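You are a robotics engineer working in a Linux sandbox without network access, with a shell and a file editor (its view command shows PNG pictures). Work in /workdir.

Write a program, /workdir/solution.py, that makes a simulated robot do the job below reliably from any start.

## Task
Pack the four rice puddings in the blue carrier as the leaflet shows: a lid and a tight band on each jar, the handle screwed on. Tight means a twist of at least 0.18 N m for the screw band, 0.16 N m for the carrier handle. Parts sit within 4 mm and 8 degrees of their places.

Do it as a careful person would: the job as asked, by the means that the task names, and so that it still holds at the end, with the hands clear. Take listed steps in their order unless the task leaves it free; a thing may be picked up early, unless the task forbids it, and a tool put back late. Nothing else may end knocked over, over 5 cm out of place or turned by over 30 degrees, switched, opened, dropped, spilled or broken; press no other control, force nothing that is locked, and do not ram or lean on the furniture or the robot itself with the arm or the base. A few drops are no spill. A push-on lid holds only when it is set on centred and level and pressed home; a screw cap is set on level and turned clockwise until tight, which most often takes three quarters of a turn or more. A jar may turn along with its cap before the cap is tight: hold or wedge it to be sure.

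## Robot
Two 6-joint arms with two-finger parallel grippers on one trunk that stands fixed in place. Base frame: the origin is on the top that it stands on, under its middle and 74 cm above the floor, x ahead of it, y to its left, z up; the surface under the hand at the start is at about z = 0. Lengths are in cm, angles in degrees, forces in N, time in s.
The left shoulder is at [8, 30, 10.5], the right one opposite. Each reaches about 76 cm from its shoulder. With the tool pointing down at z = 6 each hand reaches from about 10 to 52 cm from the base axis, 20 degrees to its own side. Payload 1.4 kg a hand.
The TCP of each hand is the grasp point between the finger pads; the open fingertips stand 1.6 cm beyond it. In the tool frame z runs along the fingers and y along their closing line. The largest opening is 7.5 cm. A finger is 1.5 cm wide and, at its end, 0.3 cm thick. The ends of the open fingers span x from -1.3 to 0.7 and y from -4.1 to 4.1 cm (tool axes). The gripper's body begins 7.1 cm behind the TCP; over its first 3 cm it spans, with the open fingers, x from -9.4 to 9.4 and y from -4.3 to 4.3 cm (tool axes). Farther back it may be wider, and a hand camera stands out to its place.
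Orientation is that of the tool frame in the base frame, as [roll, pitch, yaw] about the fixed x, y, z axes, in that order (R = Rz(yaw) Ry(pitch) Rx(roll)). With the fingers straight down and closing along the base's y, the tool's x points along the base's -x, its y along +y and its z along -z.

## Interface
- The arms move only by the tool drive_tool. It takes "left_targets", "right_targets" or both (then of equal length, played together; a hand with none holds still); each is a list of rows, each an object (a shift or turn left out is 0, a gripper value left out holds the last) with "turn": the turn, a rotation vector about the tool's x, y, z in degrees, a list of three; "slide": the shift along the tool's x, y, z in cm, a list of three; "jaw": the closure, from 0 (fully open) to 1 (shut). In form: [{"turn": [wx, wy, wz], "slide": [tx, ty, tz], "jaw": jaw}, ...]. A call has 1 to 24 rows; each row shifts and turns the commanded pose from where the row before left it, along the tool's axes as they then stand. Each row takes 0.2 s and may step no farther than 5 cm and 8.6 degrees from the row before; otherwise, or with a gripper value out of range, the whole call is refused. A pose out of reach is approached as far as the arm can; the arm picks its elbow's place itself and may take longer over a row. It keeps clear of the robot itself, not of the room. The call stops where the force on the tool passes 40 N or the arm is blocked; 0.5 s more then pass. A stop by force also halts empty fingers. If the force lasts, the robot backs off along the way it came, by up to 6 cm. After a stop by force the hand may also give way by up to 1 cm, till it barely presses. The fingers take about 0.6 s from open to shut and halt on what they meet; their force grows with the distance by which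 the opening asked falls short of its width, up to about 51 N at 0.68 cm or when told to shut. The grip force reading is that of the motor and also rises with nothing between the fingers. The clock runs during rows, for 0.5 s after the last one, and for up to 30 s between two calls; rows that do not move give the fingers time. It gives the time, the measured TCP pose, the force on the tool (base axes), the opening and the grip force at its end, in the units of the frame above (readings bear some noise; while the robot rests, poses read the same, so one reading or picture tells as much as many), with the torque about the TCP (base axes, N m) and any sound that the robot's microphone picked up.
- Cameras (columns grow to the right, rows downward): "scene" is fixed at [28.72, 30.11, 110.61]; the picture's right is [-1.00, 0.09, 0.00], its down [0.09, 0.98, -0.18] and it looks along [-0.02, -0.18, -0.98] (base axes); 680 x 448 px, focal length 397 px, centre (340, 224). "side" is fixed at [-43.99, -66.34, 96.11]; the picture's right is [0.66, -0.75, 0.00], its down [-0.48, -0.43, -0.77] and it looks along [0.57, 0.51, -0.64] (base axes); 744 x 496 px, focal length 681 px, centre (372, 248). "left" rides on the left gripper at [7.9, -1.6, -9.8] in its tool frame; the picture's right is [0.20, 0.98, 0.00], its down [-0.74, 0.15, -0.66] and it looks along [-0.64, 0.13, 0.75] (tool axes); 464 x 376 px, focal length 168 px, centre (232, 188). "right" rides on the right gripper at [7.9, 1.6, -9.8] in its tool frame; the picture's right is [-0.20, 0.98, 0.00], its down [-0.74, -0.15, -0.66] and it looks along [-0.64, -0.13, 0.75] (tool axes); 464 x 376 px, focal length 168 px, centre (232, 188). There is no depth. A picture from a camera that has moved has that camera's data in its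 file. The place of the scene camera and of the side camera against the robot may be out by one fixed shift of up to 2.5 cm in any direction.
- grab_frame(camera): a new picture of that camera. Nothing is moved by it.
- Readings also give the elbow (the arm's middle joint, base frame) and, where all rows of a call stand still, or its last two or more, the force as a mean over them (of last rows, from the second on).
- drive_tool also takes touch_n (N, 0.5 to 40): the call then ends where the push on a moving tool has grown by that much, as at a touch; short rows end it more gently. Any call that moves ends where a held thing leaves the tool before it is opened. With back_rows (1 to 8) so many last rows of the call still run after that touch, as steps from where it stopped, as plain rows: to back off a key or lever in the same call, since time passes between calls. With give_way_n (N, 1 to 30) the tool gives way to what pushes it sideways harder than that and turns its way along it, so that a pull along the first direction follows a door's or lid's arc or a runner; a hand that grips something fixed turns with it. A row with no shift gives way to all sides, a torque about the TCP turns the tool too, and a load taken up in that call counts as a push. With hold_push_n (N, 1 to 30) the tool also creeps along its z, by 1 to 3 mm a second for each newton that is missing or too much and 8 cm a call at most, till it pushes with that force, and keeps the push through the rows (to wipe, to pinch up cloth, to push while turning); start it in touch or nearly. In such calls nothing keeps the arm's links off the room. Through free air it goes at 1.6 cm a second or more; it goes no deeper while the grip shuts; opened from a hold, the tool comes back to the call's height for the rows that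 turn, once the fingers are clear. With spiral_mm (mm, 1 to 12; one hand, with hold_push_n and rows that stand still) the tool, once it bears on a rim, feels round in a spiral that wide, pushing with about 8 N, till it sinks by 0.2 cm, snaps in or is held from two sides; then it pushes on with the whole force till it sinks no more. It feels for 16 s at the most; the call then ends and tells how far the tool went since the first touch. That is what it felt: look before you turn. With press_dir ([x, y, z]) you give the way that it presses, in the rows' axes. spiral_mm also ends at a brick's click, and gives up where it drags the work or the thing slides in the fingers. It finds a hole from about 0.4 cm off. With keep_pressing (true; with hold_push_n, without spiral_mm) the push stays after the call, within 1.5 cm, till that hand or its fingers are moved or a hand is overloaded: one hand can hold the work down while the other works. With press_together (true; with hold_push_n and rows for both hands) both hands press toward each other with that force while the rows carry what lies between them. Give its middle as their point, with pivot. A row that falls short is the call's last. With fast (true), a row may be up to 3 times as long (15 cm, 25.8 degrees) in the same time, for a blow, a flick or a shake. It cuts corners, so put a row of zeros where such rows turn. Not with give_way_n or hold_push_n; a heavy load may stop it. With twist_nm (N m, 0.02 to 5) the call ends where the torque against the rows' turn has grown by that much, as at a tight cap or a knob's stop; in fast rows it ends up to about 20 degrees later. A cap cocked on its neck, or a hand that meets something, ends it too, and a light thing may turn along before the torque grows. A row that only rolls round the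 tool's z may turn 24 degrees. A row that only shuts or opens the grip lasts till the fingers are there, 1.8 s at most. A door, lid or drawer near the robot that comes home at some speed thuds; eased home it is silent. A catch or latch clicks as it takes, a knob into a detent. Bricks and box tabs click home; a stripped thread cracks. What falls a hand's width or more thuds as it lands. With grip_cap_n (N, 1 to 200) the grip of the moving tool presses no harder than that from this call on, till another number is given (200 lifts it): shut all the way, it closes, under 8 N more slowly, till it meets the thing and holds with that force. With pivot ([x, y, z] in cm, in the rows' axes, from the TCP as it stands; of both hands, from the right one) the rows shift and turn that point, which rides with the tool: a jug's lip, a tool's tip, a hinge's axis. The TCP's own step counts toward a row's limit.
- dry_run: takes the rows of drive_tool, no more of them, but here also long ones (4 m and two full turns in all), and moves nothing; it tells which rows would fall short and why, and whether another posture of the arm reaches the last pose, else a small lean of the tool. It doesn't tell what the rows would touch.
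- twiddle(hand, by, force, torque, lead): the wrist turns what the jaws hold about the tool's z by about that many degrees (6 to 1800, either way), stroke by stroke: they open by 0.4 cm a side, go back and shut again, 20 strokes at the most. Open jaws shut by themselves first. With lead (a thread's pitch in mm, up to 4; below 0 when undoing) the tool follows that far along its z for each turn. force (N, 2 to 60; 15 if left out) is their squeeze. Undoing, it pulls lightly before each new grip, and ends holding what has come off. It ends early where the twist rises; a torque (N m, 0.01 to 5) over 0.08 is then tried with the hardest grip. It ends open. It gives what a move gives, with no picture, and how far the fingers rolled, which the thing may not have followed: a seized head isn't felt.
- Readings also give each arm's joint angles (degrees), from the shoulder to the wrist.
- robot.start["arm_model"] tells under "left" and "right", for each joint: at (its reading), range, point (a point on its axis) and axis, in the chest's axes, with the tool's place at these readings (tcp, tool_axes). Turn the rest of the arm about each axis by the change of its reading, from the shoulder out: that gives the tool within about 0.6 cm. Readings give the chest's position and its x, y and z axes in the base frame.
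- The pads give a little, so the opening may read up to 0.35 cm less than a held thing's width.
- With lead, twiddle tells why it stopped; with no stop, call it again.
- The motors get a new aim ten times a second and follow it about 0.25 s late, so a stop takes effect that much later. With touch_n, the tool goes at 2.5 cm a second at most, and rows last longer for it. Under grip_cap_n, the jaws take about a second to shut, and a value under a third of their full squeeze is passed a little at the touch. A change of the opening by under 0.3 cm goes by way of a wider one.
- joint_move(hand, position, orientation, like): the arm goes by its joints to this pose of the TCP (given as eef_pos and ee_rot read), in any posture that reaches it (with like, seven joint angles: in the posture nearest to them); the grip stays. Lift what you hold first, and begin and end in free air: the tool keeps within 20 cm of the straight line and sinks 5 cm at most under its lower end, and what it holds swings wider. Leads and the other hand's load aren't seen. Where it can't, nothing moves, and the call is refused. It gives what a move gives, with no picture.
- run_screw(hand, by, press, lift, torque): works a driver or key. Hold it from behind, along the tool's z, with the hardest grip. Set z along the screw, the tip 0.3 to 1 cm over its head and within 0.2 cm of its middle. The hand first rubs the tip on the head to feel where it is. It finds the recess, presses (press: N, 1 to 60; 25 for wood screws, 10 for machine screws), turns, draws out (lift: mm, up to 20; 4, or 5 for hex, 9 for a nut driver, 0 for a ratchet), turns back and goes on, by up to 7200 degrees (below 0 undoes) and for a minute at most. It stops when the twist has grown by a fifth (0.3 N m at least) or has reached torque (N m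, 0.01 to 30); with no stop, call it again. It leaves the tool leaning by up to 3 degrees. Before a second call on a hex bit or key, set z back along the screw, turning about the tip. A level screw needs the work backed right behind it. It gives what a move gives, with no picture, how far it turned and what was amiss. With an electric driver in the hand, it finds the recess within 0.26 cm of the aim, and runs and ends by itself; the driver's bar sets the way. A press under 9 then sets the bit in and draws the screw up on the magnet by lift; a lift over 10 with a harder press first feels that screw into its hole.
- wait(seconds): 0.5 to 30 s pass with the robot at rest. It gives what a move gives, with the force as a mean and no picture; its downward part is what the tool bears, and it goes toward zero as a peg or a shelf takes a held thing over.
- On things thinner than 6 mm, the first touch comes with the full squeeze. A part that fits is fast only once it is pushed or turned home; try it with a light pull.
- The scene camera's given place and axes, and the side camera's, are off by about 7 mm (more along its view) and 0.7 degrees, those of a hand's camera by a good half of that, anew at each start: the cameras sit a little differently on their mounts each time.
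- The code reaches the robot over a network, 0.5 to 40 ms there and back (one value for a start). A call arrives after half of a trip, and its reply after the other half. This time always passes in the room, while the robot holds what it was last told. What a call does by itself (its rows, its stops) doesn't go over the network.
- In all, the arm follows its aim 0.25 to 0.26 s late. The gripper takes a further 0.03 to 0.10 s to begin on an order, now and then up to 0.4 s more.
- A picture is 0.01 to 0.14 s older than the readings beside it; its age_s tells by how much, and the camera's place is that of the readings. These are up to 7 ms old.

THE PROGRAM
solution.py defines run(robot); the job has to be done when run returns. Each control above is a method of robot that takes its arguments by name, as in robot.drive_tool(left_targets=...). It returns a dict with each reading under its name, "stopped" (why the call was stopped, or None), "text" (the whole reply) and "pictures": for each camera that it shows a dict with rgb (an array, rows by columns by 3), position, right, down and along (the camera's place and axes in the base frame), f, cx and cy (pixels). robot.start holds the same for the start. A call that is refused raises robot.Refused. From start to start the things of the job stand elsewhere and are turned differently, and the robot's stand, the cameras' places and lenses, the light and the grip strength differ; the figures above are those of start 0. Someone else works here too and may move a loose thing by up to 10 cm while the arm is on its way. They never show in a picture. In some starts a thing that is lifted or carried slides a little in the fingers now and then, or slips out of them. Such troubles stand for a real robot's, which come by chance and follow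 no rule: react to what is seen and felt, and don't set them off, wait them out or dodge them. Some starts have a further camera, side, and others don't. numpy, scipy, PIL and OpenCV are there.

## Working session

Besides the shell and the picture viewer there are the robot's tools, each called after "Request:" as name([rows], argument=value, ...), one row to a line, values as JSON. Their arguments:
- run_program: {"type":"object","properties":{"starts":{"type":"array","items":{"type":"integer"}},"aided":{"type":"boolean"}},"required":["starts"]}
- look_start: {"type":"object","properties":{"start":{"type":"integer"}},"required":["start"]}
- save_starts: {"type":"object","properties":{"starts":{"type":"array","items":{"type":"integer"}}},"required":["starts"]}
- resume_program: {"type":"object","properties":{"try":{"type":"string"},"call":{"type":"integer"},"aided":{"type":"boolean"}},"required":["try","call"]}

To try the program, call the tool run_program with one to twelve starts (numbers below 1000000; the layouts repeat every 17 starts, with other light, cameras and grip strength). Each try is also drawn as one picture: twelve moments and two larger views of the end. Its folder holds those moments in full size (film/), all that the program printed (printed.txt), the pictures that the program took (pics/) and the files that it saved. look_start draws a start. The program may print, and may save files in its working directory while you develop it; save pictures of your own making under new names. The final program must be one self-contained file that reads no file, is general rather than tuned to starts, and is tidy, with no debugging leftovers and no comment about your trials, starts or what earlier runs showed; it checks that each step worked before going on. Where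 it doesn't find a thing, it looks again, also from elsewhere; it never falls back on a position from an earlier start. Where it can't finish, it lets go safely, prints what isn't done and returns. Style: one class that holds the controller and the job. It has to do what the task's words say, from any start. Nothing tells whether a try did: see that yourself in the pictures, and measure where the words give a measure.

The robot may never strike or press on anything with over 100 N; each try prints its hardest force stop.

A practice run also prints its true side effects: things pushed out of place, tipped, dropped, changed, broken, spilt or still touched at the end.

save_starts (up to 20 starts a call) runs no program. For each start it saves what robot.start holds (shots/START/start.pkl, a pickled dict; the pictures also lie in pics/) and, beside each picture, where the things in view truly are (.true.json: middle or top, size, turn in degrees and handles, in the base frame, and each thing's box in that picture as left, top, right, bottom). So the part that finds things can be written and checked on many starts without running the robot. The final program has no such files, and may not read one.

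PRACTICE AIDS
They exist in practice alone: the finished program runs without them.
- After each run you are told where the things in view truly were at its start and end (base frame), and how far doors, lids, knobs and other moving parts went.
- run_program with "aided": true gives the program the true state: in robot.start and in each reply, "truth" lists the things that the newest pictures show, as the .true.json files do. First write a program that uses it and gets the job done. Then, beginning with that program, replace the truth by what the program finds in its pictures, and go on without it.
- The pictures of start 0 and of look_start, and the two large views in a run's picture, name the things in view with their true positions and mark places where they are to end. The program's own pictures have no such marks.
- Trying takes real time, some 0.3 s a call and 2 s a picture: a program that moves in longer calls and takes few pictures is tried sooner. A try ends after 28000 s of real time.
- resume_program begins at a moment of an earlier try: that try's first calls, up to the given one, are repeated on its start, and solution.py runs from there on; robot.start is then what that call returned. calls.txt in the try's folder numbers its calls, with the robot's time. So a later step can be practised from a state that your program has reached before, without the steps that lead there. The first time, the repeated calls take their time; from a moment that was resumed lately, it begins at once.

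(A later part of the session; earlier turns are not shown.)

```bash
cd /workdir && cat src/g_plan.py
```

```text
# ------------------------------------------------------------------------------------- planning

def room_around(arm, things, clutter):
    """What an arm has to keep clear of."""
    solids = [(np.eye(4), (200, 200, 0, -50, -.2)), (np.eye(4), (0, 0, 6, 0, 70))]
    solids += [(thing.pose, solid) for thing in things for solid in thing.kind.solids]
    solids += [(thing.pose @ along(Y, peg), (0, 0, .4, 0, 2)) for thing in things if thing.kind is BOARD for peg in (-9, 9)]
    solids += [(shift(centre), (0, 0, radius + 2, -radius - 2, radius + 2))
               for centre, radius in zip(*arm_balls(arm.other, arm.other.parked, 4)) if not .2 < radius < 1.7]
    solids += [(arm.other.base, (0, 0, 4.5, -11, 5))]
    solids += [(each.base, (3.6, 10, 0, -11, -10)) for each in (arm, arm.other)]
    poses, sizes = (np.array(column, np.float32) for column in zip(*solids))
    return Record(poses=poses, sizes=sizes, clutter=clutter)


def distances(room, points):
    """How far each point lies from the nearest solid."""
    flat = points.reshape(-1, 3).astype(np.float32)
    nearest = np.full(len(flat), 12, np.float32)
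    for pose, (length, width, radius, bottom, top) in zip(room.poses, room.sizes):
        x, y, z = ((flat - place(pose)) @ pose[:3, :3]).T
        x, y = abs(x) - length, abs(y) - width
        side = np.sqrt(x.clip(0) ** 2 + y.clip(0) ** 2) + np.maximum(x, y).clip(None, 0) - radius
        level = np.maximum(bottom - z, z - top)
        gap = np.sqrt(side.clip(0) ** 2 + level.clip(0) ** 2) + np.maximum(side, level).clip(None, 0)
        nearest = np.minimum(nearest, gap)
    return nearest.reshape(points.shape[:-1])


def clutter_at(room, points):
    cells = (points - np.r_[TABLE_LOW, 0]) / CLUTTER_CELL - .5
    return map_coordinates(room.clutter, np.moveaxis(cells, -1, 0), order=1, mode='nearest')


def own_gap(joints, gap):
    """How near the hand comes to its own arm's pedestal and upper link."""
    frames, balls = link_frames(joints), hand_balls(gap)
    centres = carry(frames[..., 6, :, :], balls[:, :3])
    upper = carry(inv(frames[..., 1, :, :]), centres)
    nearest = np.minimum(np.hypot(norm(centres[..., :2], axis=-1), (centres[..., 2] - 1.5).clip(0)) - 4.4,
                         np.hypot(norm(upper[..., :2], axis=-1), upper[..., 2].clip(None, 0)) - 2.7)
    return (nearest - balls[:, 3]).min(-1)


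def crowding(room, arm, joints, gap, margin, load=None):
    """For a list of postures: the narrowest gap, and a cost for all that is nearer than the margin."""
    centres, radii = arm_balls(arm, joints, gap)
    centres, radii = centres[:, :-3], (radii + .7 * (radii > 1))[:-3]
    if load is not None:
        centres, radii = np.hstack([centres, carry(true_tool(arm, joints), load)]), np.r_[radii, 0 * load[:, 0]]
    own = np.minimum(own_gap(joints, gap) - .5, own_gap(joints + arm.errors[ZEROS], gap))
    worst = np.sort(distances(room, centres) - radii, axis=1)[:, :12]
    soft = ((1 + radii - clutter_at(room, centres)).max(1).clip(0) / 2) ** 2 + (1.7 - own / 1.5).clip(0) ** 2
    return np.minimum(worst[:, 0], own), ((1 - worst / margin).clip(0) ** 2).sum(1) + soft


def joint_path(arm, postures, count):
    """Motor poses from an arm's aim through some postures, so many on the way to each."""
    postures = [solve_joints(arm.aim), *postures]
    joints = np.vstack([np.linspace(a, b, count + 1)[1:] for a, b in zip(postures, postures[1:])])
    return np.concatenate([[arm.aim], tool_frame(joints)])


def rows_through(poses):
    return [{'slide': step[:3].tolist(), 'turn': (step[3:] / DEG).tolist()} for step in step_of(inv(poses[:-1]) @ poses[1:])]


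def way_out(pose):
    """The direction in which a thing that lies so is lifted."""
    return pose[:3, 2] if tilt_of(pose) < 45 * DEG else Z


def tool_costs(room, arm, tools, gap, lift):
    """How awkward each tool pose is, along with the way up from it; infinite if it can't be done."""
    costs = np.zeros(tools.shape[:-2])
    for offset in (0 * lift, lift):
        joints = motor_joints(arm, shift(offset) @ tools)
        spare = joint_room(joints) / DEG
        costs += np.where(spare > 1, (1 - spare / 10).clip(0) ** 2, np.inf)
        costs += .15 * joints[..., 5] ** 2 + (joints[..., 2] / DEG / 30 + .5).clip(None, 0) ** 2
        able = np.isfinite(costs)
        if able.any():
            narrowest, cost = crowding(room, arm, joints[able], gap, 1.0)
            costs[able] += np.where(narrowest > .2, cost, np.inf)
    return costs


def grip_choices(room, arm, kind, pose, gap):
    """For each of a kind's grips, its cost and its best tool pose at a thing that lies so."""
    tools = pose @ about(Z, kind.yaws) @ np.array([each.pose for each in kind.grips])[:, None]
    costs = tool_costs(room, arm, tools, gap, 2 * way_out(pose))
    for failed in arm.failures:
        costs += 4 * np.exp(-norm(step_of(inv(failed) @ tools) / [3, 3, 3, .5, .5, .5], axis=-1) ** 2)
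    return costs.min(1), tools[np.arange(len(tools)), costs.argmin(1)]


def raised(arm, tool, offset):
    """The joints for a shifted tool, leaning outward as far as the wrist needs; None if out of reach."""
    sideways = unit(np.cross(place(tool) - place(arm.base), Z))
    leans = np.r_[0:50:2, -2:-30:-2] * DEG
    joints = motor_joints(arm, shift(place(tool) + offset) @ about(sideways, leans) @ shift(-place(tool)) @ tool)
    return next(iter(joints[joint_room(joints) > .5 * DEG]), None)


def hover_over(arm, tool, pose, rise):
    """The joints for a hand that is about to grip a thing: above it, and drawn back along the fingers."""
    up = way_out(pose)
    back = up - tool[:3, 2]
    return raised(arm, tool, rise * back / max(back @ up, 1))


def find_paths(room, arm, goal, gap, load=None, upright=None):
    """Ways to a posture, the best first: up, across and down. A load's upright axis is kept near the vertical."""
    first, last = true_tool(arm, arm.joints), true_tool(arm, goal)
    low, found = min(first[2, 3], last[2, 3]), []
    for bulge in (0, -7, 7, -14, 14):
        for height in low + np.arange(0, 22, 3):
            ends = [raised(arm, tool, (height - tool[2, 3]) * Z) if height > tool[2, 3] + .5 else joints
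                    for tool, joints in ((first, arm.joints), (last, goal))]
            if any(end is None for end in ends):
                continue
            middle = true_tool(arm, (ends[0] + ends[1]) / 2)
            middle = raised(arm, middle, bulge * unit((place(middle) - place(arm.base)) * [1, 1, 0]))
            path = [joints for joints in (arm.joints, ends[0], middle, ends[1], goal) if joints is not None]
            dense = np.vstack([np.linspace(a, b, 2 + int(abs(a - b).max() / (3 * DEG))) for a, b in zip(path, path[1:])])
            narrowest, costs = crowding(room, arm, dense, gap, 2.5, load)
            if upright is not None:
                costs += ((np.arccos(true_tool(arm, dense)[:, 2, :3] @ upright * .9999) / DEG - 10).clip(0) / 12) ** 2
            if narrowest.min() > min(narrowest[0], narrowest[-1], 1) - .7:
                cost = costs.sum() + 100 * (.5 - narrowest).clip(0).sum() + .4 * (height - low) + .3 * abs(bulge)
                found.append((cost, path[1:]))
        if found and bulge >= 7:
            break
    return [path for _, path in sorted(found, key=lambda way: way[0])]


def longest_stroke(room, arm, axis, holding, gap):
    """The yaws, falling, over which a hand can turn clockwise round an upright axis in this grip."""
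    yaws = np.arange(360, 0, -5) * DEG
    joints = motor_joints(arm, axis @ about(Z, yaws) @ holding)
    able = (joint_room(joints) > 2 * DEG) & (abs(joints[:, 5]) < 100 * DEG)
    if able.any():
        able[able] = crowding(room, arm, joints[able], gap, 1.0)[0] > .5
    order = np.roll(np.arange(len(yaws)), -able.argmin())
    runs = [run[able[run]] for run in np.split(order, np.flatnonzero(~able[order]))]
    return np.unwrap(yaws[max(runs, key=len)])[:37]


def free_spots(room, things):
    """Level, empty places on the table or a board, where a thing can be set down to grip it anew."""
    spots = []
    for spot in grid(np.arange(16, 47, 3), np.arange(-45, 46, 3), (0,)):
        outside = board_edge(spot, things)[0]
        spot = spot + (outside < 0) * Z
        around = spot + grid((-3, 0, 3), (-3, 0, 3), (1.5,))
        if abs(outside) > 4.5 and distances(room, around).min() > 1.6 and clutter_at(room, around).min() > 4:
            if all(norm(spot - other) > 5.5 for other in spots):
                spots.append(spot)
    return spots


def set_downs(arm, kind, spot):
    """Costs and poses for setting a thing down at a spot. A jar may be left aslant: it rights itself."""
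    away = spot - place(arm.base)
    pose = shift(spot) @ about(Z, np.arctan2(away[1], away[0]))
    return [(tilt / 5, pose @ along(Z, 2.2 * np.sin(tilt * DEG)) @ about(Y, -tilt * DEG))
            for tilt in ((0, 8, 16) if kind is JAR else (0,))]


def stacked_at(things, pose):
    return [thing for thing in things if thing.seat is not None and norm((place(thing.pose) - place(pose))[:2]) < 2]


def without(things, *left_out):
    return [thing for thing in things if not any(thing is each for each in left_out)]


def choose_move(arms, things, clutter, movers, targets):
    """The best move of one of the movers to one of the targets, or to a spot from where it can go on."""
    kind = movers[0].kind
    extra = np.array([each.cost for each in kind.grips])

    def choices(arm, pose, mover=None):
        room = room_around(arm, without(things, mover, *stacked_at(things, pose)), clutter)
        return grip_choices(room, arm, kind, pose, kind.opening)

    def cheapest(picks, places):
        moves = [Record(cost=cost, arm=arm, thing=thing, grip=each, tool=tool, seat=seat, target=pose)
                 for arm, thing, (pick_costs, tools) in picks for hand, seat, pose, place_costs in places if hand is arm
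                 for cost, each, tool in zip(pick_costs + place_costs + extra, kind.grips, tools)]
        return min(moves, key=lambda move: move.cost)

    def nearness(arm, pose):
        """Jars go to the far pockets first, so that they needn't be carried over each other."""
        return .12 * max(0, 48 - norm(place(pose) - place(arm.base))) * (kind is JAR)

    picks = [(arm, thing, choices(arm, thing.pose, thing)) for arm in arms for thing in movers]
    seats = [(arm, seat, pose, choices(arm, pose)[0] + nearness(arm, pose)) for arm in arms for seat, pose in targets.items()]
    move = cheapest(picks, seats)
    able = [arm for arm in arms if any(hand is arm and (costs + extra).min() + 6 < move.cost for hand, _, (costs, _) in picks)]
    stops = []
    for arm in able:
        for spot in free_spots(room_around(arm, things, clutter), things):
            poses = set_downs(arm, kind, spot)
            if norm(spot - place(arm.base)) < 55:
                onward = cheapest([(hand, None, choices(hand, poses[0][1])) for hand in arms], seats).cost
                stops += [(arm, None, pose, choices(arm, pose)[0] + cost + onward + 4) for cost, pose in poses if onward < 9]
    move = cheapest(picks, seats + stops)
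    return move if move.cost < 40 else None
```

```bash
cd /workdir && cat src/h_job.py
```

```text
# -------------------------------------------------------------------------------------- the job

# Postures of the left arm; the right one mirrors them.
RAISED = np.array([0, 10, -15, 70, 0, 0]) * DEG
PARKED = np.array([32, -35, 15, 65, 0, 0]) * DEG
SURVEY = np.array([[-20, 0, 8, 65, -35, -85], [-10, -25, 15, 80, -40, -40], [-25, 0, -10, 80, -25, -10],
                   [-30, 5, -10, 70, -15, 40], [-30, 2, 5, 75, 35, 90], [6, -15, 23, 75, 35, 90],
                   [5, -10, 10, 75, 30, 95], [11, 10, -15, 80, 0, 55], [10, -5, 0, 75, -35, -40],
                   [25, -10, 18, 70, -35, -85]]) * DEG
TIGHT = 0.26
MOST_SETBACKS = 3


class PuddingPacker:
    """Drives the two arms and does the job. A step that doesn't work out raises RuntimeError."""

    def __init__(self, robot):
        self.robot = robot
        self.dice = np.random.default_rng(0)
        self.carrier = Record(kind=CARRIER, pose=None, seat=None)
        self.things = [self.carrier]
        self.clutter = None
        self.arms = []
        for name, side in (('left', 1), ('right', -1)):
            mirror = np.array([side, 1, 1, 1, side, side])
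            foot = np.multiply(robot.start['arm_model'][name]['point'][0], [1, 1, 0])
            self.arms.append(Record(name=name, mirror=mirror, parked=PARKED * mirror, base=shift(foot + 10.5 * Z),
                                    errors=USUAL_ERRORS, mount=None, joints=np.zeros(6), play=np.zeros(6),
                                    hold=None, failures=[]))
        self.absorb(robot.start)
        for arm, other in zip(self.arms, self.arms[::-1]):
            arm.other, arm.aim = other, arm.read

    # ---- moving

    def absorb(self, reply):
        for arm in self.arms:
            turn = Rotation.from_euler('xyz', reply[arm.name + '_ee_rot'], degrees=True).as_rotvec()
            arm.read = inv(arm.base) @ shift(reply[arm.name + '_eef_pos']) @ spin(turn)
            joints = solve_joints(arm.read)
            arm.play = np.clip(arm.play + (joints - arm.joints) / (.15 * DEG), -1, 1)
            arm.joints, arm.gap = joints, reply[arm.name + '_grip_width']
            arm.tool = true_tool(arm, arm.joints, arm.play)

    def drive(self, paths, pace=1.0, trust=.55, gap=None, **limits):
        """Leads arms along dense paths of motor poses, and gives the reason if they don't get there.

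        The aim is the pose that the standing command would give in free air; trust says how far
        the reading at the end corrects it.
        """
        rows = {}
        for arm, path in paths:
            steps = step_of(inv(path[:-1]) @ path[1:])
            run = np.r_[0, np.cumsum(np.maximum(norm(steps[:, :3], axis=1) / 4.4, norm(steps[:, 3:], axis=1) / (7.8 * DEG)))]
            marks = np.searchsorted(run, np.linspace(0, run[-1], 2 + int(run[-1] / pace))[:-1])
            rows[arm.name + '_targets'] = rows_through(path[np.r_[marks, -1]])
            if gap is not None:
                rows[arm.name + '_targets'][0]['jaw'] = 1 - gap / 7.5
        count, trouble = 1 + max(map(len, rows.values())), None
        rows = {name: own + [{'slide': [0, 0, 0]}] * (count - len(own)) for name, own in rows.items()}
        for first in range(0, count, 24):
            reply = self.robot.drive_tool(**{name: own[first:first + 24] for name, own in rows.items()}, **limits)
            self.absorb(reply)
            trouble = reply['stopped'] or ('out of reach' if 'out of reach' in reply['text'] else None)
            if trouble:
                break
        for arm, path in paths:
            arm.aim = arm.read if trouble else path[-1] @ pose_of(trust * step_of(inv(path[-1]) @ arm.read))
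            if arm.hold and arm.gap < arm.hold.grip.width - .8:
                name, arm.hold = arm.hold.thing.kind.name, None
                raise RuntimeError(f'the {name} has slipped out')
        return trouble

    def swing(self, *routes, **options):
        """Moves arms by their joints; each route is an arm and its postures."""
        return self.drive([(arm, joint_path(arm, postures, 500)) for arm, postures in routes], trust=.25, **options)

    def can_swing(self, arm, postures):
        rows = rows_through(joint_path(arm, postures, 24 // len(postures)))
        return 'fall short' not in self.robot.dry_run(**{arm.name + '_targets': rows})['text']

    def glide(self, arm, tool, **options):
        """Moves the tool in a straight line."""
        step = step_of(inv(arm.aim) @ tool_frame(motor_joints(arm, tool)))
        return self.drive([(arm, arm.aim @ pose_of(np.linspace(0, step, 200)))], **options)

    def follow(self, arm, tools, **options):
        return self.drive([(arm, np.concatenate([[arm.aim], tool_frame(motor_joints(arm, tools))]))], **options)

    def room(self, arm, *ignored):
        return room_around(arm, without(self.things, *ignored), self.clutter)

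    def travel(self, arm, goal, gap=None, onward=()):
        """Takes the hand, with what it holds, over everything to a posture, from which it must be able to go onward.

        Tells whether there was a way.
        """
        hold = arm.hold
        if goal is None:
            return False
        if hold:
            corners = np.vstack([part.corners[::4] for part in hold.thing.kind.pieces])
            paths = find_paths(self.room(arm, hold.thing), arm, goal, arm.gap, carry(hold.pose, corners),
                               hold.pose[:3, 2] if hold.thing.kind is JAR else None)
        else:
            paths = find_paths(self.room(arm), arm, goal, max(gap or 0, arm.gap))
        path = next((path for path in paths[:6] if self.can_swing(arm, [*path, *onward])), None)
        if path and self.swing((arm, path), gap=gap, pace=.7 if hold else 1):
            raise RuntimeError(f'the {arm.name} hand was stopped on its way')
        return bool(path)

    def park(self, arm):
        if abs(arm.joints - arm.parked).max() > 5 * DEG and not self.travel(arm, arm.parked):
            self.swing((arm, [np.r_[arm.joints[0], RAISED[1:]], arm.parked]), pace=.5)

    def withdraw(self, arm, rise, pose=np.eye(4)):
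        """Draws the hand up and back from a thing that lies so."""
        joints = hover_over(arm, arm.tool, pose, rise)
        if joints is not None:
            self.glide(arm, true_tool(arm, joints), pace=.3, trust=.25)

    def set_jaws(self, arm, gap, squeeze=200):
        rows = [{'jaw': float(np.clip(1 - gap / 7.5, 0, 1))}, {'slide': [0, 0, 0]}]
        self.absorb(self.robot.drive_tool(**{arm.name + '_targets': rows}, grip_cap_n=squeeze))

    # ---- looking

    def look(self, arm):
        picture = self.robot.grab_frame(camera=arm.name)['pictures'][arm.name]
        if arm.mount is None:
            turn = Rotation.from_matrix(np.transpose([picture[key] for key in ('right', 'down', 'along')]))
            arm.mount = inv(arm.base @ arm.read) @ shift(picture['position']) @ spin(turn.as_rotvec())
        view = Record(arm=arm, image=np.ascontiguousarray(picture['rgb'], np.uint8), focal=picture['f'],
                      centre=np.array([picture['cx'], picture['cy']]) - .5, joints=arm.joints, play=arm.play, gap=arm.gap)
        aim_view(view)
        view.open = open_pixels(view)
        return view

    def tour(self):
        """Views of the whole table; no two tours look from quite the same places."""
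        views = []
        postures = SURVEY + self.dice.uniform([-3, -4, -3, -6, -6, -12], [2, 0, 0, 2, 6, 12], SURVEY.shape) * DEG
        for pair in [*zip(postures, np.roll(postures, -5, axis=0)), (PARKED, PARKED)]:
            if self.swing(*[(arm, [joints * arm.mirror]) for arm, joints in zip(self.arms, pair)], gap=7.5):
                raise RuntimeError('an arm was stopped while looking round')
            views += [self.look(arm) for arm in self.arms]
        return views

    def circle_carrier(self, arm):
        """Views of the carrier from postures that differ as much as they can."""
        sample_view, views = self.look(arm), []
        for joints in carrier_postures(sample_view, self.carrier.pose, self.dice) + [arm.parked]:
            for lift in np.array([0, 4, 8, 12]) * DEG:
                middle = (arm.joints + joints) / 2 - [0, lift, lift, 0, 0, 0]
                centres, radii = arm_balls(arm, np.linspace([arm.joints, joints], middle, 6), 7.5)
                if (centres[..., 2] - radii)[..., :-3].min() > 14.8:
                    break
            if self.swing((arm, [middle, joints])):
                raise RuntimeError('an arm was stopped while looking at the carrier')
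            views.append(self.look(arm))
        return views

    def prepare(self):
        """Finds the carrier, calibrates the arms on it and takes stock."""
        self.swing(*[(arm, [np.r_[arm.joints[0], RAISED[1:]]]) for arm in self.arms])
        views = self.tour()
        for arm in self.arms:
            arm.white = white_of([view for view in views if view.arm is arm])
        self.carrier.pose = spot_carrier(views)
        for arm in self.arms:
            views += self.circle_carrier(arm)
        self.carrier.pose = calibrate(self.arms, views, self.carrier.pose)
        if min(sum(view.arm is arm and view.miss < 6 for view in views) for arm in self.arms) < 7:
            raise RuntimeError('the carrier was not seen well enough')
        self.take_stock(views)

    def seated(self, kind=None):
        return [thing for thing in self.things if thing.seat is not None and (kind is None or thing.kind is kind)]

    def seat_pose(self, kind, seat):
        return self.carrier.pose @ shift(kind.seats[seat])

    def locate_carrier(self, views):
        """Measures where the carrier stands now; what is in it goes along."""
        sights = [(view, uncovered(view, [thing for thing in self.things if any(thing.kind is kind for kind in PARTS)]))
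                  for view in views]
        old = self.carrier.pose
        fit = fit_pose(sights, CARRIER, old, (1, 1, .06, .15, .15, 5), (4, 3, 2, 1.2, 1))
        if fit.score < .4:
            guess = spot_carrier(views, place(old) - 25, place(old) + 25)
            guess = max(guess @ about(Z, JAR.yaws), key=lambda pose: pose[:3, 0] @ old[:3, 0])
            fit = fit_pose(sights, CARRIER, guess, (3, 3, .06, .15, .15, 10), (9, 7, 5, 3, 2, 1.2, 1))
        if fit.score < .35:
            raise RuntimeError('the carrier is not where it was')
        self.carrier.pose = shift(place(fit.pose) * [1, 1, 0]) @ about(Z, yaw_of(fit.pose))
        for thing in self.seated():
            thing.pose = self.carrier.pose @ inv(old) @ thing.pose
        return fit

    def measure(self, views, thing, spread):
        return refit([sight(view, middle_of(thing), without(self.things, thing)) for view in views], thing.kind, thing.pose, spread)

    def check_seat(self, views, thing):
        """Tells whether a thing is seen to sit in its place."""
        fit = self.measure(views, thing, (.3, .3, .3, 5, 5, 3))
        offset = place(fit.pose) - place(thing.pose)
        return fit.score > .4 and norm(offset[:2]) < .45 and abs(offset[2]) < .3 + .2 * thing.kind.entry and tilt_of(fit.pose) < 7 * DEG

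    def take_stock(self, views):
        """Finds all that lies loose on the table."""
        self.things = [self.carrier] + self.seated()
        for kind in (BOARD, HANDLE, JAR, LID, BAND):
            wanted = kind.count - len(self.seated(kind))
            for thing in find_all(views, kind, self.things) if wanted else ():
                rivals = [other for other in self.things[1:] if (other.kind is BOARD) == (kind is BOARD)]
                apart = all(norm((middle_of(other) - middle_of(thing))[:2]) > (20 if kind is BOARD else 3.5) for other in rivals)
                if wanted and apart and thing.score > .56:
                    thing.seat = None
                    self.things.append(thing)
                    wanted -= 1
        self.clutter = clutter_distances(views, self.things)

    def survey(self):
        for arm in self.arms:
            self.park(arm)
        views = self.tour()
        self.things = [self.carrier] + self.seated()
        self.locate_carrier([view for view, _ in best_sights(views, middle_of(self.carrier), [])])
        for thing in self.seated():
            if not self.check_seat([view for view, _ in best_sights(views, middle_of(thing), [])], thing):
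                thing.seat = None
        self.take_stock(views)

    # ---- handling

    def take_hold(self, arm, thing, grip, tool):
        """Brings the open fingers round a thing and grips it."""
        for _ in range(2):
            miss = place(arm.tool) - place(tool)
            if (norm(miss[:2]) > .25 or abs(miss[2]) > .35) and self.glide(arm, tool, pace=.12, touch_n=14):
                break
        if norm(place(arm.tool) - place(tool)) < .8:
            self.set_jaws(arm, 0, thing.kind.squeeze)
        if abs(arm.gap - grip.width) > .45:
            self.set_jaws(arm, thing.kind.opening, thing.kind.squeeze)
            arm.failures.append(tool)
            raise RuntimeError(f'the fingers missed the {thing.kind.name}')

    def pick(self, move):
        """Lifts a thing. The hand stays empty if the move has to be planned anew."""
        arm, thing, kind = move.arm, move.thing, move.thing.kind
        self.park(arm.other)
        if not self.travel(arm, hover_over(arm, move.tool, thing.pose, kind.rise), kind.opening, [motor_joints(arm, move.tool)]):
            arm.failures.append(move.tool)
            return
        fit = self.measure([self.look(arm)], thing, (1, 1, .08, .5, .5, 10))
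        if fit.score < .5:
            raise RuntimeError(f'the {kind.name} is not where it was')
        tool, thing.pose = fit.pose @ inv(thing.pose) @ move.tool, fit.pose
        if norm(place(tool) - place(move.tool)) > .8:
            return
        if not self.can_swing(arm, [motor_joints(arm, tool)]):
            arm.failures.append(tool)
            return
        self.take_hold(arm, thing, move.grip, tool)
        arm.hold = Record(thing=thing, pose=inv(move.grip.pose), grip=move.grip)
        self.withdraw(arm, 3, thing.pose)

    def measure_hold(self, view, hold):
        guess = view.tool @ hold.pose
        fit = fit_pose([(view, view.open)], hold.thing.kind, guess, (.4, .06, .3, 2, 6, 4), (7, 4, 3, 2, 1.2, 1), axes=guess)
        hold.pose, hold.thing.pose = inv(view.tool) @ fit.pose, fit.pose
        return fit

    def lower(self, arm, tool, foot, entry):
        """Lowers the tool to its pose step by step, easing what it holds past an edge with a light push.

        Tells whether it got there.
        """
        for height in (entry + .9, entry + .4):
            self.glide(arm, along(Z, height) @ tool, pace=.1)
        for _ in range(2):
            miss = place(arm.tool) - place(tool)
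            if norm(miss[:2]) > .12:
                self.glide(arm, along(Z, min(miss[2], entry + .6)) @ tool, pace=.1)
        for height in [h for h in (entry - .7, entry - 1.3) if h > .3] + [-.45]:
            goal, enough = along(Z, height) @ tool, tool[2, 3] + max(height + .45, .4 * entry)
            trouble = self.glide(arm, goal, pace=.08, trust=0)
            if not trouble and arm.tool[2, 3] > enough:
                phase = np.linspace(0, 6 * np.pi, 400)
                size = np.minimum(np.minimum(phase, phase[::-1]) / 4, 1)
                stir = shift(foot + .25 * np.c_[size * np.cos(phase), size * np.sin(phase), 0 * size])
                trouble = self.follow(arm, stir @ about(Z, 2 * DEG * size * np.sin(.7 * phase)) @ shift(-foot) @ goal,
                                      pace=.045, trust=0)
            if trouble or arm.tool[2, 3] > enough:
                return False
        return True

    def put(self, arm, seat, target):
        """Carries a thing to a seat or to a spot, sets it down, starts its thread and lets go of it."""
        hold, thing, kind = arm.hold, arm.hold.thing, arm.hold.thing.kind
        entry = .7 if seat is None else kind.entry
        room = self.room(arm, thing, *stacked_at(self.things, target))
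        turns = along(Z, kind.travel * (seat is not None)) @ about(Z, kind.yaws)
        costs = tool_costs(room, arm, target @ turns @ inv(hold.pose), kind.opening, 2 * Z)
        turn = turns[costs.argmin()]
        if np.isinf(costs.min()) or not self.travel(arm, raised(arm, target @ turn @ inv(hold.pose), (entry + 1.5) * Z)):
            raise RuntimeError(f'there is no way to set the {kind.name} down as it is held')
        for _ in range(4):
            view = self.look(arm)
            self.measure_hold(view, hold)
            if seat is not None:
                self.locate_carrier([view])
                if norm(place(self.seat_pose(kind, seat)) - place(target)) > 1.2:
                    return self.put(arm, seat, self.seat_pose(kind, seat))
                target = self.seat_pose(kind, seat)
            tool = target @ turn @ inv(hold.pose)
            if self.lower(arm, tool, place(target), entry):
                break
            self.glide(arm, along(Z, entry + 1.5) @ tool, pace=.2, trust=.25)
        else:
            raise RuntimeError(f'the {kind.name} does not go into its place')
        thing.pose, thing.seat, thing.turned, thing.done, arm.hold = target @ turn, seat, 0.0, not kind.pitch, None
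        if seat is None:
            thing.pose = shift(place(target)) @ about(Z, yaw_of(thing.pose))
        elif kind.pitch:
            self.stroke(arm, thing, inv(hold.pose))
        self.set_jaws(arm, kind.opening, kind.squeeze)
        self.withdraw(arm, kind.rise)

    def set_aside(self, arm):
        """Puts down what the hand holds at the handiest free spot."""
        kind, room = arm.hold.thing.kind, self.room(arm, arm.hold.thing)
        poses = np.array([pose for spot in free_spots(room, self.things) for _, pose in set_downs(arm, kind, spot)])
        costs = tool_costs(room, arm, poses[:, None] @ about(Z, kind.yaws) @ inv(arm.hold.pose), kind.opening, 2 * Z).min(1)
        costs += 10 * tilt_of(poses) + .1 * norm(place(poses) - place(arm.tool), axis=1) + self.dice.random(len(costs))
        self.put(arm, None, poses[costs.argmin()])

    def bring(self, kind):
        """Moves one loose thing to a free seat, or a step nearer to it."""
        movers = [thing for thing in self.things if thing.kind is kind and thing.seat is None]
        targets = {seat: self.seat_pose(kind, seat) for seat in self.open_seats(kind)}
        move = choose_move(self.arms, self.things, self.clutter, movers, targets) if movers else None
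        if not move:
            raise RuntimeError(f'no {kind.name} is seen within reach')
        self.pick(move)
        if move.arm.hold:
            self.put(move.arm, move.seat, move.target)
            if move.seat is not None and not self.check_seat([self.look(move.arm)], move.thing) and not kind.pitch:
                raise RuntimeError(f'the {kind.name} does not sit right')

    def stroke(self, arm, thing, holding):
        """Turns a gripped thing clockwise as far as the arm can. Gives what stopped it, and the angle."""
        kind, axis = thing.kind, shift(place(thing.pose))
        start = yaw_of(arm.tool @ inv(holding))
        turns = np.arange(0, 190, .5) * DEG
        sink = kind.pitch * turns / (2 * np.pi) + .25 * ramp(turns, 0, 10 * DEG)
        tools = axis @ along(Z, -sink) @ about(Z, start - turns) @ holding
        room, joints = self.room(arm, *stacked_at(self.things, axis)), motor_joints(arm, tools[10::10])
        able = (joint_room(joints) > DEG) & (crowding(room, arm, joints, kind.opening, 1)[0] > .1)
        trouble = self.follow(arm, tools[:10 * np.r_[able, False].argmin() + 1], pace=.8, trust=0, twist_nm=TIGHT)
        turned = (start - yaw_of(arm.tool @ inv(holding)) + 1) % (2 * np.pi) - 1
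        thing.turned += turned
        height = max(kind.travel - kind.pitch * thing.turned / (2 * np.pi), 0)
        thing.pose = self.seat_pose(kind, thing.seat) @ along(Z, height)
        return trouble, turned

    def screw(self, thing):
        """Turns a seated thing, stroke by stroke, till the twist stops it twice at the same angle."""
        kind, axis, options = thing.kind, shift(place(thing.pose)), []
        for arm in self.arms:
            room, at_hand = self.room(arm, *stacked_at(self.things, axis)), norm(place(arm.tool) - place(axis)) < 20
            for grip in (grip for grip in kind.grips if grip.lean < 50):
                yaws = longest_stroke(room, arm, axis, grip.pose, kind.opening)
                options += [(min(len(yaws), 32) - 3 * grip.cost + 3 * at_hand, arm, grip, yaws[0])] if len(yaws) > 4 else []
        for _, arm, grip, start in sorted(options, key=lambda option: -option[0]):
            self.park(arm.other)
            if self.travel(arm, hover_over(arm, axis @ about(Z, start) @ grip.pose, axis, kind.rise), kind.opening):
                break
        else:
            raise RuntimeError(f'there is no room to turn the {kind.name}')
        self.locate_carrier([self.look(arm)])
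        stops, most = 0, thing.turned + 2 * np.pi * (1 + 2 * kind.travel / kind.pitch)
        while True:
            self.take_hold(arm, thing, grip, shift(place(thing.pose)) @ about(Z, start) @ grip.pose)
            trouble, turned = self.stroke(arm, thing, grip.pose)
            stops = 0 if not trouble else stops + 1 if turned < 20 * DEG else 1
            self.set_jaws(arm, kind.opening, kind.squeeze)
            if stops == 2 or thing.turned > most:
                break
            self.follow(arm, shift(place(thing.pose)) @ about(Z, np.linspace(start - turned, start, 400)) @ grip.pose, trust=.4)
        self.withdraw(arm, kind.rise)
        view = self.look(arm)
        self.locate_carrier([view])
        thing.done = stops == 2
        if not (self.check_seat([view], thing) and thing.done):
            raise RuntimeError(f'the {kind.name} does not sit right')

    # ---- the whole job

    def open_seats(self, kind):
        """The seats that are ready for a thing of this kind and have no finished one."""
        ready = range(kind.count) if kind.base is CARRIER else [thing.seat for thing in self.seated(kind.base)]
        return set(ready) - {thing.seat for thing in self.seated(kind) if thing.done}

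    def advance(self, kind):
        loose = [thing for thing in self.seated(kind) if not thing.done]
        if loose:
            self.screw(loose[0])
        else:
            self.bring(kind)

    def clear_hands(self):
        for arm in self.arms:
            if arm.hold:
                self.set_aside(arm)
            if abs(arm.joints - arm.parked).max() > 5 * DEG:
                self.withdraw(arm, 4)
                self.park(arm)

    def run(self):
        setbacks, unsure = {kind.name: 0 for kind in PARTS}, True
        while due := [kind for kind in PARTS if self.open_seats(kind) and setbacks[kind.name] < MOST_SETBACKS]:
            try:
                if self.clutter is None:
                    self.prepare()
                elif unsure:
                    self.clear_hands()
                    self.survey()
                else:
                    self.advance(due[0])
                unsure = False
            except RuntimeError as setback:
                print(f'Looking again: {setback}.')
                setbacks[due[0].name] += 1
                unsure = True
        self.clear_hands()
        for kind in PARTS:
            count = sum(thing.done for thing in self.seated(kind))
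            if count < kind.count:
                print(f'Not done: {kind.count - count} of {kind.count} {kind.name}s.')


def run(robot):
    PuddingPacker(robot).run()
```

```bash
cd /workdir && cat tail.py; cat dev.py; cat ed.py
```

```text
# ================= dev only
import pickle, time, traceback
np.set_printoptions(precision=2, suppress=True, linewidth=250)
NAMES = {'jar': 'pudding jar', 'lid': 'pudding jar lid', 'band': 'screw band', 'handle': 'carrier handle', 'carrier': 'jar carrier'}
class Spy:
    def __init__(s, robot, job): s.robot = robot; s.start = robot.start; s.Refused = robot.Refused; s.job = job; s.n = 0; s.r = robot.start; s.truth = None; s.calls = []
    def __getattr__(s, name):
        def f(**k):
            r = getattr(s.robot, name)(**k); s.n += 1
            if name == 'grab_frame': s.truth = r.get('truth')
            elif name == 'dry_run': s.dry = r['text']
            else:
                s.r = r; s.calls.append((k, {a: b for a, b in r.items() if a not in ('pictures', 'truth', 'text')}))
                extra = [l for l in r['text'].split('\n') if not l.startswith(('t:', 'left_', 'right_', 'chest')) and 'joints allow' not in l and 'mean' not in l]
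                if extra: s.job.log('   !', extra)
            return r
        return f
class Dev(PuddingPacker):
    def __init__(s, robot):
        s.out = open('log.txt', 'w'); s.saved = []; s.G = None; s.moves = []
        super().__init__(Spy(robot, s))
    def log(s, *a): print('%4.0f #%d' % (s.robot.r['t'], s.robot.n), *a, file=s.out, flush=True)
    def tr(s, kind, pose):
        "truth minus belief, both relative to the carrier"
        T = s.robot.truth
        if not T: return ''
        tc = [t for t in T if t['name'] == 'jar carrier']
        if tc and (s.G is None or norm(place(pose)[:2] - place(s.carrier.pose)[:2]) < 9):
            tc = tc[0]; C = s.carrier.pose
            G = shift(place(C)) @ about(Z, ((yaw_of(C) / DEG - tc['yaw'] + 45) % 90 - 45) * DEG) @ shift([-tc['centre'][0], -tc['centre'][1], 0])
            if s.G is None: s.G = G
        else: G = s.G
        L = [t for t in T if t['name'] == NAMES[kind.name]]
        if G is None or not L: return 'truth?'
        m = place(pose @ along(Z, kind.height / 2)); t = min(L, key=lambda t: norm(carry(G, np.array([t['centre']]))[0] - m))
        return 'TRUE d%s z%.1f tilt %s yaw %s' % (carry(G, np.array([t['centre']]))[0] - m, t['centre'][2], t['tilt'], t['yaw'])
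    def drive(s, paths, **k):
        pre = [(a.aim, a.joints) for a, _ in paths]; r = super().drive(paths, **k)
        for (a, p), b in zip(paths, pre): s.moves.append(dict(arm=a.name, aim0=b[0], q0=b[1], path=solve_joints(p[np.linspace(0, len(p) - 1, 30).astype(int)]), q=a.joints, k=k, r=r, n=s.robot.n, gap=a.gap, by=traceback.extract_stack()[-3].name))
        return r
    def look(s, arm):
        v = super().look(arm); d = dict(vars(v), arm=arm.name, open=None, truth=s.robot.truth, n=s.robot.n, by=traceback.extract_stack()[-2].name, things=[(t.kind.name, t.pose, t.seat) for t in s.things])
        with open('views.pkl', 'ab') as f: pickle.dump(d, f)
        return v
    def take_stock(s, views):
        t0 = time.process_time(); super().take_stock(views)
        pickle.dump([dict(errors=a.errors, mount=a.mount, white=a.white) for a in s.arms], open('cal.pkl', 'wb')); np.save('clutter.npy', s.clutter)
        s.log('STOCK', ' '.join('%s(%.0f,%.0f t%.0f %.2f)' % (t.kind.name[:2], *place(t.pose)[:2], tilt_of(t.pose) / DEG, t.score) for t in s.things[1:] if t.seat is None), 'cpu %.0f' % (time.process_time() - t0), [sum(v.arm is a and getattr(v, 'miss', 9) < 6 for v in views) for a in s.arms])
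    def locate_carrier(s, views):
        old = s.carrier.pose; f = super().locate_carrier(views); d = step_of(inv(old) @ f.pose)
        s.log('  carrier %.2f n%d' % (f.score, f.count), place(f.pose) - place(old), '%.1f' % (d[5] / DEG), [(t['centre'], t['yaw']) for t in s.robot.truth or [] if t['name'] == 'jar carrier']); return f
    def measure(s, views, thing, spread):
        f = super().measure(views, thing, spread); s.log('  measure', thing.kind.name, '%.2f n%d' % (f.score, f.count), place(f.pose) - place(thing.pose), 'tilt %.1f' % (tilt_of(f.pose) / DEG), s.tr(thing.kind, f.pose)); return f
    def measure_hold(s, view, hold):
        f = super().measure_hold(view, hold); d = step_of(hold.grip.pose @ hold.pose)
        s.log('  hold %.2f n%d' % (f.score, f.count), d[:3], (d[3:] / DEG).round(1), 'gap', view.gap, 'tilt %.1f' % (tilt_of(f.pose) / DEG), s.tr(hold.thing.kind, f.pose)); return f
    def pick(s, move):
        s.log('PICK', move.thing.kind.name, move.arm.name, 'lean', move.grip.lean, 'cost %.1f' % move.cost, place(move.thing.pose), 'seat', move.seat, place(move.target), (motor_joints(move.arm, move.tool) / DEG).round()); return super().pick(move)
    def take_hold(s, arm, thing, grip, tool):
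        try: return super().take_hold(arm, thing, grip, tool)
        finally: s.log('  grip', arm.gap, s.robot.r[arm.name + '_finger_force'], place(arm.tool) - place(tool))
    def glide(s, arm, tool, **k):
        r = super().glide(arm, tool, **k)
        if s.goal is not None: s.log('    low cmd %.2f' % (tool[2, 3] - s.goal[2, 3]), place(arm.tool) - place(s.goal), 'F', s.robot.r[arm.name + '_contact_force'])
        return r
    def follow(s, arm, tools, **k):
        r = super().follow(arm, tools, **k)
        if s.goal is not None: s.log('    stir', place(arm.tool) - place(s.goal), 'F', s.robot.r[arm.name + '_contact_force'])
        return r
    goal = None
    def lower(s, arm, tool, *a, **k):
        s.goal = tool
        try: r = super().lower(arm, tool, *a, **k); s.log('  lower', r); return r
        finally: s.goal = None
    def stroke(s, arm, thing, *a):
        r = super().stroke(arm, thing, *a); s.log('  stroke', arm.name, r[0] and r[0][:12], '%.0f total %.0f' % (r[1] / DEG, thing.turned / DEG), 'z %.2f' % arm.tool[2, 3], 'M', s.robot.r[arm.name + '_wrist_torque'], 'F', s.robot.r[arm.name + '_contact_force'], arm.gap); return r
    def can_swing(s, arm, p):
        r = super().can_swing(arm, p)
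        if not r: s.log('   dry', s.robot.dry[:150])
        return r
    def check_seat(s, views, thing):
        r = super().check_seat(views, thing)
        if not r: s.log('  NOT SEATED', thing.kind.name, thing.seat)
        return r
    def advance(s, kind):
        try: super().advance(kind)
        except Exception as e: s.log('SETBACK', repr(e)); raise
def run(robot):
    t = time.time(); job = Dev(robot)
    try: job.run()
    finally:
        pickle.dump((job.robot.calls, job.moves), open('calls.pkl', 'wb')); print('real %.0f cpu %.0f' % (time.time() - t, time.process_time()))
import glob,pickle,sys,time,os
os.environ['OMP_NUM_THREADS']='1'; os.environ['OPENBLAS_NUM_THREADS']='1'
for f in sorted(glob.glob('/workdir/src/*.py')): exec(compile(open(f).read(),f,'exec'))
np.set_printoptions(precision=2,suppress=True,linewidth=220)
def load(run):
    V=[Record(**v) for v in pickle.load(open(f'runs/{run}/views.pkl','rb'))]
    A={h:Record(name=h,base=shift([6,30*s,10.5]),errors=USUAL_ERRORS.copy()) for h,s in(('left',1),('right',-1))}
    seen={}
    for v in V:
        v.arm=A[v.arm]; v.m=v.arm.mount=inv(v.tool)@v.eye; aim_view(v); v.open=open_pixels(v)
        for t in v.truth or []: seen[(t['name'],tuple(np.round(t['centre'])))]=t
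    for a in A.values():
        a.white=white_of([v for v in V if v.arm is a]); a.mount=pose_of(np.mean([step_of(v.m) for v in V if v.arm is a],0))
    return list(A.values()),V,[seen[k] for k in sorted(seen)]
def draw(view,kind,pose,im,k=1,col=(0,255,0),o=(0,0)):
    p=carry(pose,contour(view,kind,pose)[0]); p=p[sees(view,p)]
    for u in project(view,p): cv2.circle(im,tuple(((u-o+.5)*k-.5).round().astype(int).tolist()),0,col,-1)
def tile(I,n,name='v/a.png'):
    I=list(I)
    while len(I)%n: I.append(I[0]*0)
    cv2.imwrite(name,np.vstack([np.hstack(I[i:i+n]) for i in range(0,len(I),n)])[...,::-1])
def loadcal(run):
    A,V,T=load(run); E,C=pickle.load(open(f'runs/{run}/cal.pkl','rb'))
    for a,e in zip(A,E): a.errors=e
    for v in V: aim_view(v)
    tc=[t for t in T if t['name']=='jar carrier'][0]; dy=((yaw_of(C)/DEG-tc['yaw']+45)%90-45)*DEG
    G=shift(place(C))@about(Z,dy)@shift([-tc['centre'][0],-tc['centre'][1],0])
    for t in T: t['c']=carry(G,np.array([t['centre']]))[0]; t['k']=t['name'].split()[-1]; t['y']=t.get('yaw',0)*DEG+dy
    return A,V,T,C
KIND={'jar':JAR,'lid':LID,'band':BAND,'handle':HANDLE}
def crop(v,kind,P,n=150,w=None,over=True):
    c=carry(P,np.array([[0,0,kind.height/2]])); u=project(v,c)[0]; w=w or int(np.abs(project(v,carry(P,np.vstack([p.corners for p in kind.pieces])))-u).max()*2.5)
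    o=u-(w-1)/2; im=cv2.resize(cv2.getRectSubPix(v.image,(w,w),tuple(u)),(n,n),interpolation=cv2.INTER_CUBIC)
    if over: draw(v,kind,P,im,n/w,(0,0,255),o)
    return im
def truthfit(V,t,n=8):
    kind=KIND[t['k']]; W=sorted([v for v in V if sees(v,t['c']+grid((-2,2),(-2,2),(0,))).all()],key=lambda v:norm(place(v.eye)-t['c']))[:n]; S=[(v,v.open) for v in W]
    G=[shift(t['c'])@spin(t['tilt']*DEG*np.array([np.cos(a),np.sin(a),0]))@about(Z,t['y'])@along(Z,-kind.height/2) for a in (t['y']+np.arange(6)*np.pi/3 if 3<t['tilt']<60 else [t['y']])]
    return max([fit_pose(S,kind,g,(1,1,1,10,10,10),(3,2,1.2,1,1)) for g in G],key=lambda f:f.score),W
KIND['board']=BOARD
def loadthings(run,C): return [Record(kind=KIND[k],pose=p) for k,p in pickle.load(open(f'runs/{run}/things.pkl','rb'))]+[Record(kind=CARRIER,pose=C)]
KIND['carrier']=CARRIER
def loadrun(run):
    A={h:Record(name=h,base=shift([6,30*s,10.5]),mirror=np.array([s,1,1,1,s,s]),failures=[],**c) for (h,s),c in zip((('left',1),('right',-1)),pickle.load(open(f'runs/{run}/cal.pkl','rb')))}
    for a,b in((A['left'],A['right']),(A['right'],A['left'])): a.other=b; a.joints=a.parked=PARKED*a.mirror
    V=[]; f=open(f'runs/{run}/views.pkl','rb')
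    while True:
        try: v=Record(**pickle.load(f))
        except EOFError: break
        v.arm=A[v.arm]; aim_view(v); v.open=open_pixels(v); v.things=[Record(kind=KIND[k],pose=p,seat=s) for k,p,s in v.things]; V.append(v)
    return list(A.values()),V
def byn(V,n): return [v for v in V if v.n==n][0]
def big(v,k,P,w=80,n=400,over=True,norm_=97):
    c=carry(P,np.array([[0,0,k.height/2]])); u=project(v,c)[0].round()
    im=cv2.getRectSubPix(v.image,(w,w),tuple(u-.5)).astype(float); im=(255*np.clip(im/np.percentile(im,norm_),0,1)**.8).astype(np.uint8)
    im=cv2.resize(im,(n,n),interpolation=cv2.INTER_CUBIC); p=carry(P,contour(v,k,P)[0]); p=p[sees(v,p)]
    for x in project(v,p) if over else (): cv2.circle(im,tuple(((x-u+w/2+.5)*n/w-.5).round().astype(int).tolist()),1,(255,0,0),-1)
    return im[::-1,::-1]
NAMES = {'jar': 'pudding jar', 'lid': 'pudding jar lid', 'band': 'screw band', 'handle': 'carrier handle', 'carrier': 'jar carrier'}
def tframe(V):
    v=[v for v in V if v.by=='pick'][0]; C=v.things[0].pose; tc=[t for w in V for t in w.truth if t['name']=='jar carrier'][0]
    return C,shift(place(C))@about(Z,((yaw_of(C)/DEG-tc['yaw']+45)%90-45)*DEG)@shift([-tc['centre'][0],-tc['centre'][1],0])
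def tnear(v,G,name,p):
    L=[t for t in v.truth if t['name']==NAMES[name]]
    if not L: return np.full(3,np.nan),None
    t=min(L,key=lambda t:norm(carry(G,np.array([t['centre']]))[0]-p)); return carry(G,np.array([t['centre']]))[0],t
def sub(f,a,b):
    import glob
    f=glob.glob('/workdir/src/'+f+'*.py')[0] if '.' not in f else f
    s=open(f).read(); assert s.count(a)==1,(f,a[:60],s.count(a)); open(f,'w').write(s.replace(a,b))
def fun(f,name,text):
    "replace a whole def (module level or method)"
    import glob,re
    f=glob.glob('/workdir/src/'+f+'*.py')[0]; s=open(f).read()
    m=re.search(r'^( *)def '+name+r'\(.*\n(?:\1 +.*\n|\n(?=\n*\1 +\S))*',s,re.M); assert m,name
    open(f,'w').write(s[:m.start()]+text.strip('\n')+'\n'*bool(text)+s[m.end():])
```

```bash
cd /workdir && cat t24.py; echo ------; cat t20.py; echo ------; cat t16.py
```

```text
from t20 import *
L=[r for r in R if r['k']=='jar' and r['tilt']<=2][::2]
def held_sight(v,k,pose):
    s=sight_of(v,k); c=carry(pose,np.vstack([p.corners for p in k.pieces])); fill_hull(s.mask,project(v,c[carry(inv(v.tool),c)[:,0]>.7]),1,grow=3); return s
D=[]
for r in L:
    v=r['v']; N=v.tool@inv(r['g']); P=shift(r['p']-place(N@along(Z,3.3)))@N; D.append(('hand',[held_sight(v,JAR,P)],P,r['p'],(.4,.2,.4,1.5,3,4)))
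for s in (0,1,2,3,5,7,11,12,13,14,15,16):
    A,V=loadrun(f'013_start{s}'); C0,G=tframe(V); W=V[:46]
    for v in [v for v in V if v.by=='pick'][:2]:
        p,t=tnear(v,G,'jar',place(v.tool))
        if t['tilt']>0: continue
        P=shift(p-3.3*Z)@about(Z,t['yaw']*DEG+yaw_of(G))
        D.append(('pick',[sight_of(v,JAR)],P,p,(1,1,.08,.5,.5,10)))
        if len(D)%2: D.append(('tour',[sight_of(w,JAR) for w in best_views(W,p,5)],P,p,(1,1,.5,5,5,10)))
def setp(p):
    half,rc,ch,cr,jz,jr,top,ri,pz,pr=p; sq=half-rc
    JAR.pieces=[piece(np.vstack([rings((0,rc-ch),(ch,rc),(cr,rc),square=sq),rings((jz,jr))]),(.7,-.3)),piece(rings((jz,jr),(top,jr)),(0,0),behind=[0]),piece(rings((jz,jr),(top,jr)),(0,0),within=[0],facing=5.3),piece(rings((top,ri)),(0,0),facing=6.6),piece(rings((pz,pr)),(0,0),within=[3],facing=6.6),piece(rings((cr,rc),square=sq),(0,0),behind=[1],within=[0],facing=5)]
def ev(show=False):
    E=[]
    for g,S,P,p,sp in D:
        f=fit_pose(S,P,sp,(2.5,1.5,1,1),pivot=P@along(Z,3.3)); E.append(np.r_[place(inv(f.pose)@shift(p))-3.3*Z,turn_of(inv(P)@f.pose)/DEG,f.score])
    E=np.array(E); G=np.array([d[0] for d in D])
    if show:
        for g in ('hand','pick','tour'): print('  ',g,(G==g).sum(),E[G==g].mean(0),E[G==g].std(0))
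    return E[:,6].mean()-.3*abs(E[G=='hand',0].mean())-.3*abs(E[:,2].mean())
if __name__=='__main__':
  print(ev(True))
  JAR.tone=lambda red,blue: ramp(blue,-.05,-.1)*ramp(blue,-.45,-.33)*ramp(red,-.03,.02)*ramp(red,.26,.19)
  print(ev(True))
  p=np.array([2.6,1.2,.3,4.95,5.25,2.2,6.6,1.9,5.3,1.83]); setp(p); best=ev(True); print(best)
  for it in range(2):
    for i,st in enumerate([.03,.1,.1,.08,.06,.04,.06,.05,.1,.05]):
        for sg in (1,-1):
            ok=False
            while True:
                q=p.copy(); q[i]+=sg*st; setp(q); e=ev()
                if e>best+.0005: best,p,ok=e,q,True
                else: break
            if ok: break
    setp(p); print(p,ev(True))
------
from dev import *
R=pickle.load(open('holds.pkl','rb'))
def fit_hold(v,k,g,pen=(.01,.001),piv=(0,-8,8,-17,17),sp=(.4,.1,.4,1.5,4,4)):
    S=[sight_of(v,k)]; pads=v.tool@shift([0,0,.8]); N=v.tool@inv(g); frame=shift(place(pads)-place(N))@N; F=[]
    for s in (0,.6,1.2,1.8,2.4):
        for a in piv:
            if s>k.height/2: continue
            P=along(Z,-s)@frame@about(Y,a*DEG)@inv(frame)@N
            f=fit_pose(S,P,sp,(7,4,3,2,1.2,1),pivot=frame); d=step_of(inv(frame)@f.pose@inv(N)@frame); f.d=d; f.v=f.score-pen[0]*norm(d[:3])-pen[1]*abs(d[4])/DEG; F.append(f)
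    return F
def bench(k,show=True,**kw):
    E=[];bad=[]
    for r in R:
        if r['k']!=k.name or r['tilt']>60: continue
        F=fit_hold(r['v'],k,r['g'],**kw); f=max(F,key=lambda f:f.v); err=lambda f:place(inv(f.pose)@shift(r['p']))-k.height/2*Z
        wrong=[g.score for g in F if norm(err(g))>.7 or abs(tilt_of(g.pose)/DEG-r['tilt'])>6]
        e=np.r_[err(f),tilt_of(f.pose)/DEG-r['tilt'],f.score,f.score-max(wrong+[0])]; E.append(e); r['f']=f
        if norm(e[:3])>.45 or abs(e[3])>4:
            bad.append(r)
            if show: print('   ',r['run'],r['v'].n,r['lean'],r['i'],e)
    E=np.array(E); print(k.name,len(E),'bad',len(bad),'med',np.median(E,0),'sd',E.std(0),'min',E[:,4:].min(0),'p10',np.percentile(E[:,5],10).round(2)); return bad
if __name__=='__main__':
    for k in PARTS: bench(k)
    body=JAR.pieces[0].corners
    JAR.pieces=[piece(body,(.7,-.3)),piece(rings((5.3,2.2),(6.6,2.2)),(0,0),behind=[0]),piece(rings((6.6,1.9)),(0,0),facing=6.6),piece(rings((5.3,1.83)),(0,0),within=[2],facing=6.6),piece(rings((5.3,2.2),(6.6,2.2)),(0,0),within=[0],facing=5.3),piece(rings((4.5,1.25),square=1.35),(0,0),behind=[1],within=[0],facing=4.5)]
    bench(JAR)
------
from dev import *
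R=pickle.load(open('puts.pkl','rb')); O=[]
for r in R:
    v=r['v']; k=KIND[r['k']]; things=[Record(kind=KIND[a],pose=b,seat=c) for a,b,c in v.things]; C0=r['C0']; G=r['G']
    tc=tnear(v,G,'carrier',r['p'])[1]; t0=(yaw_of(C0)-yaw_of(G))/DEG; dy=(tc['yaw']-t0+45)%90-45
    if norm(r['pc'][:2]-place(C0)[:2])>.05 or abs(dy)>.5: continue
    held=Record(kind=k,pose=r['held'],seat=None); seated=[t for t in things if t.seat is not None]
    for t in seated: t.pose=C0@inv(things[0].pose)@t.pose
    seat=carry(C0,k.seats)[r['s']]; true=seat if k.base is CARRIER else tnear(v,G,'jar',seat)[0]
    herr=(r['p']-middle_of(held))[:2]; E=[]; P=seated+[held]
    sc=[sight_of(v,CARRIER,P)]
    sp=[sight_of(v,shown_kind(t),in_front(v,middle_of(t),P),inv(C0)@t.pose) for t in seated if not(t.kind is LID and any(o.kind is BAND and o.seat==t.seat for o in seated))]
    start=shift([.1,-.1,0])@C0
    def at(pose): return carry(pose,k.seats)[r['s']]
    E.append(seat); a=fit_pose(sc,start,(1,1,.06,.15,.15,5),(4,3,2,1.2,1)); E.append(at(a.pose))
    b=fit_pose(sc+sp,start,(1,1,.06,.15,.15,5),(4,3,2,1.2,1)); E.append(at(b.pose))
    c=fit_pose(sc+sp,start,(1,1,.3,.5,.5,5),(4,3,2,1.2,1)); E.append(at(c.pose))
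    if k.base is CARRIER: E.append(E[-1])
    else: E.append(at(fit_pose([s for s in sp if norm(place(s.offset)[:2]-k.seats[r['s']][:2])<1],b.pose,(.15,.15,.05,.1,.1,.1),(2,1.2,1,1)).pose))
    fw=unit((seat-place(v.eye))[:2]); M=np.array([fw,[-fw[1],fw[0]]])
    O.append((r['run'],v.n,k.name,np.array([M@((true-e)[:2]-herr) for e in E]),np.array([M@(true-e)[:2] for e in E]),a.score,b.score,a.count,b.count))
for k in PARTS:
    S=[o for o in O if o[2]==k.name]; E=np.array([o[3] for o in S]); print(k.name,len(S),'scores',np.percentile([o[5:] for o in S],[0,10,50],axis=0).T.tolist())
    for i,n in enumerate(('calib','carrier','assembly','assembly6','local')): print('  %10s'%n,'mean',np.nanmean(E[:,i],0),'sd',np.nanstd(E[:,i],0),'pct',np.nanpercentile(norm(E[:,i],axis=1),[50,90,100]), 'abs',np.nanmean([o[4][i] for o in S],0),np.nanstd([o[4][i] for o in S],0))
pickle.dump(O,open('o.pkl','wb'))
```

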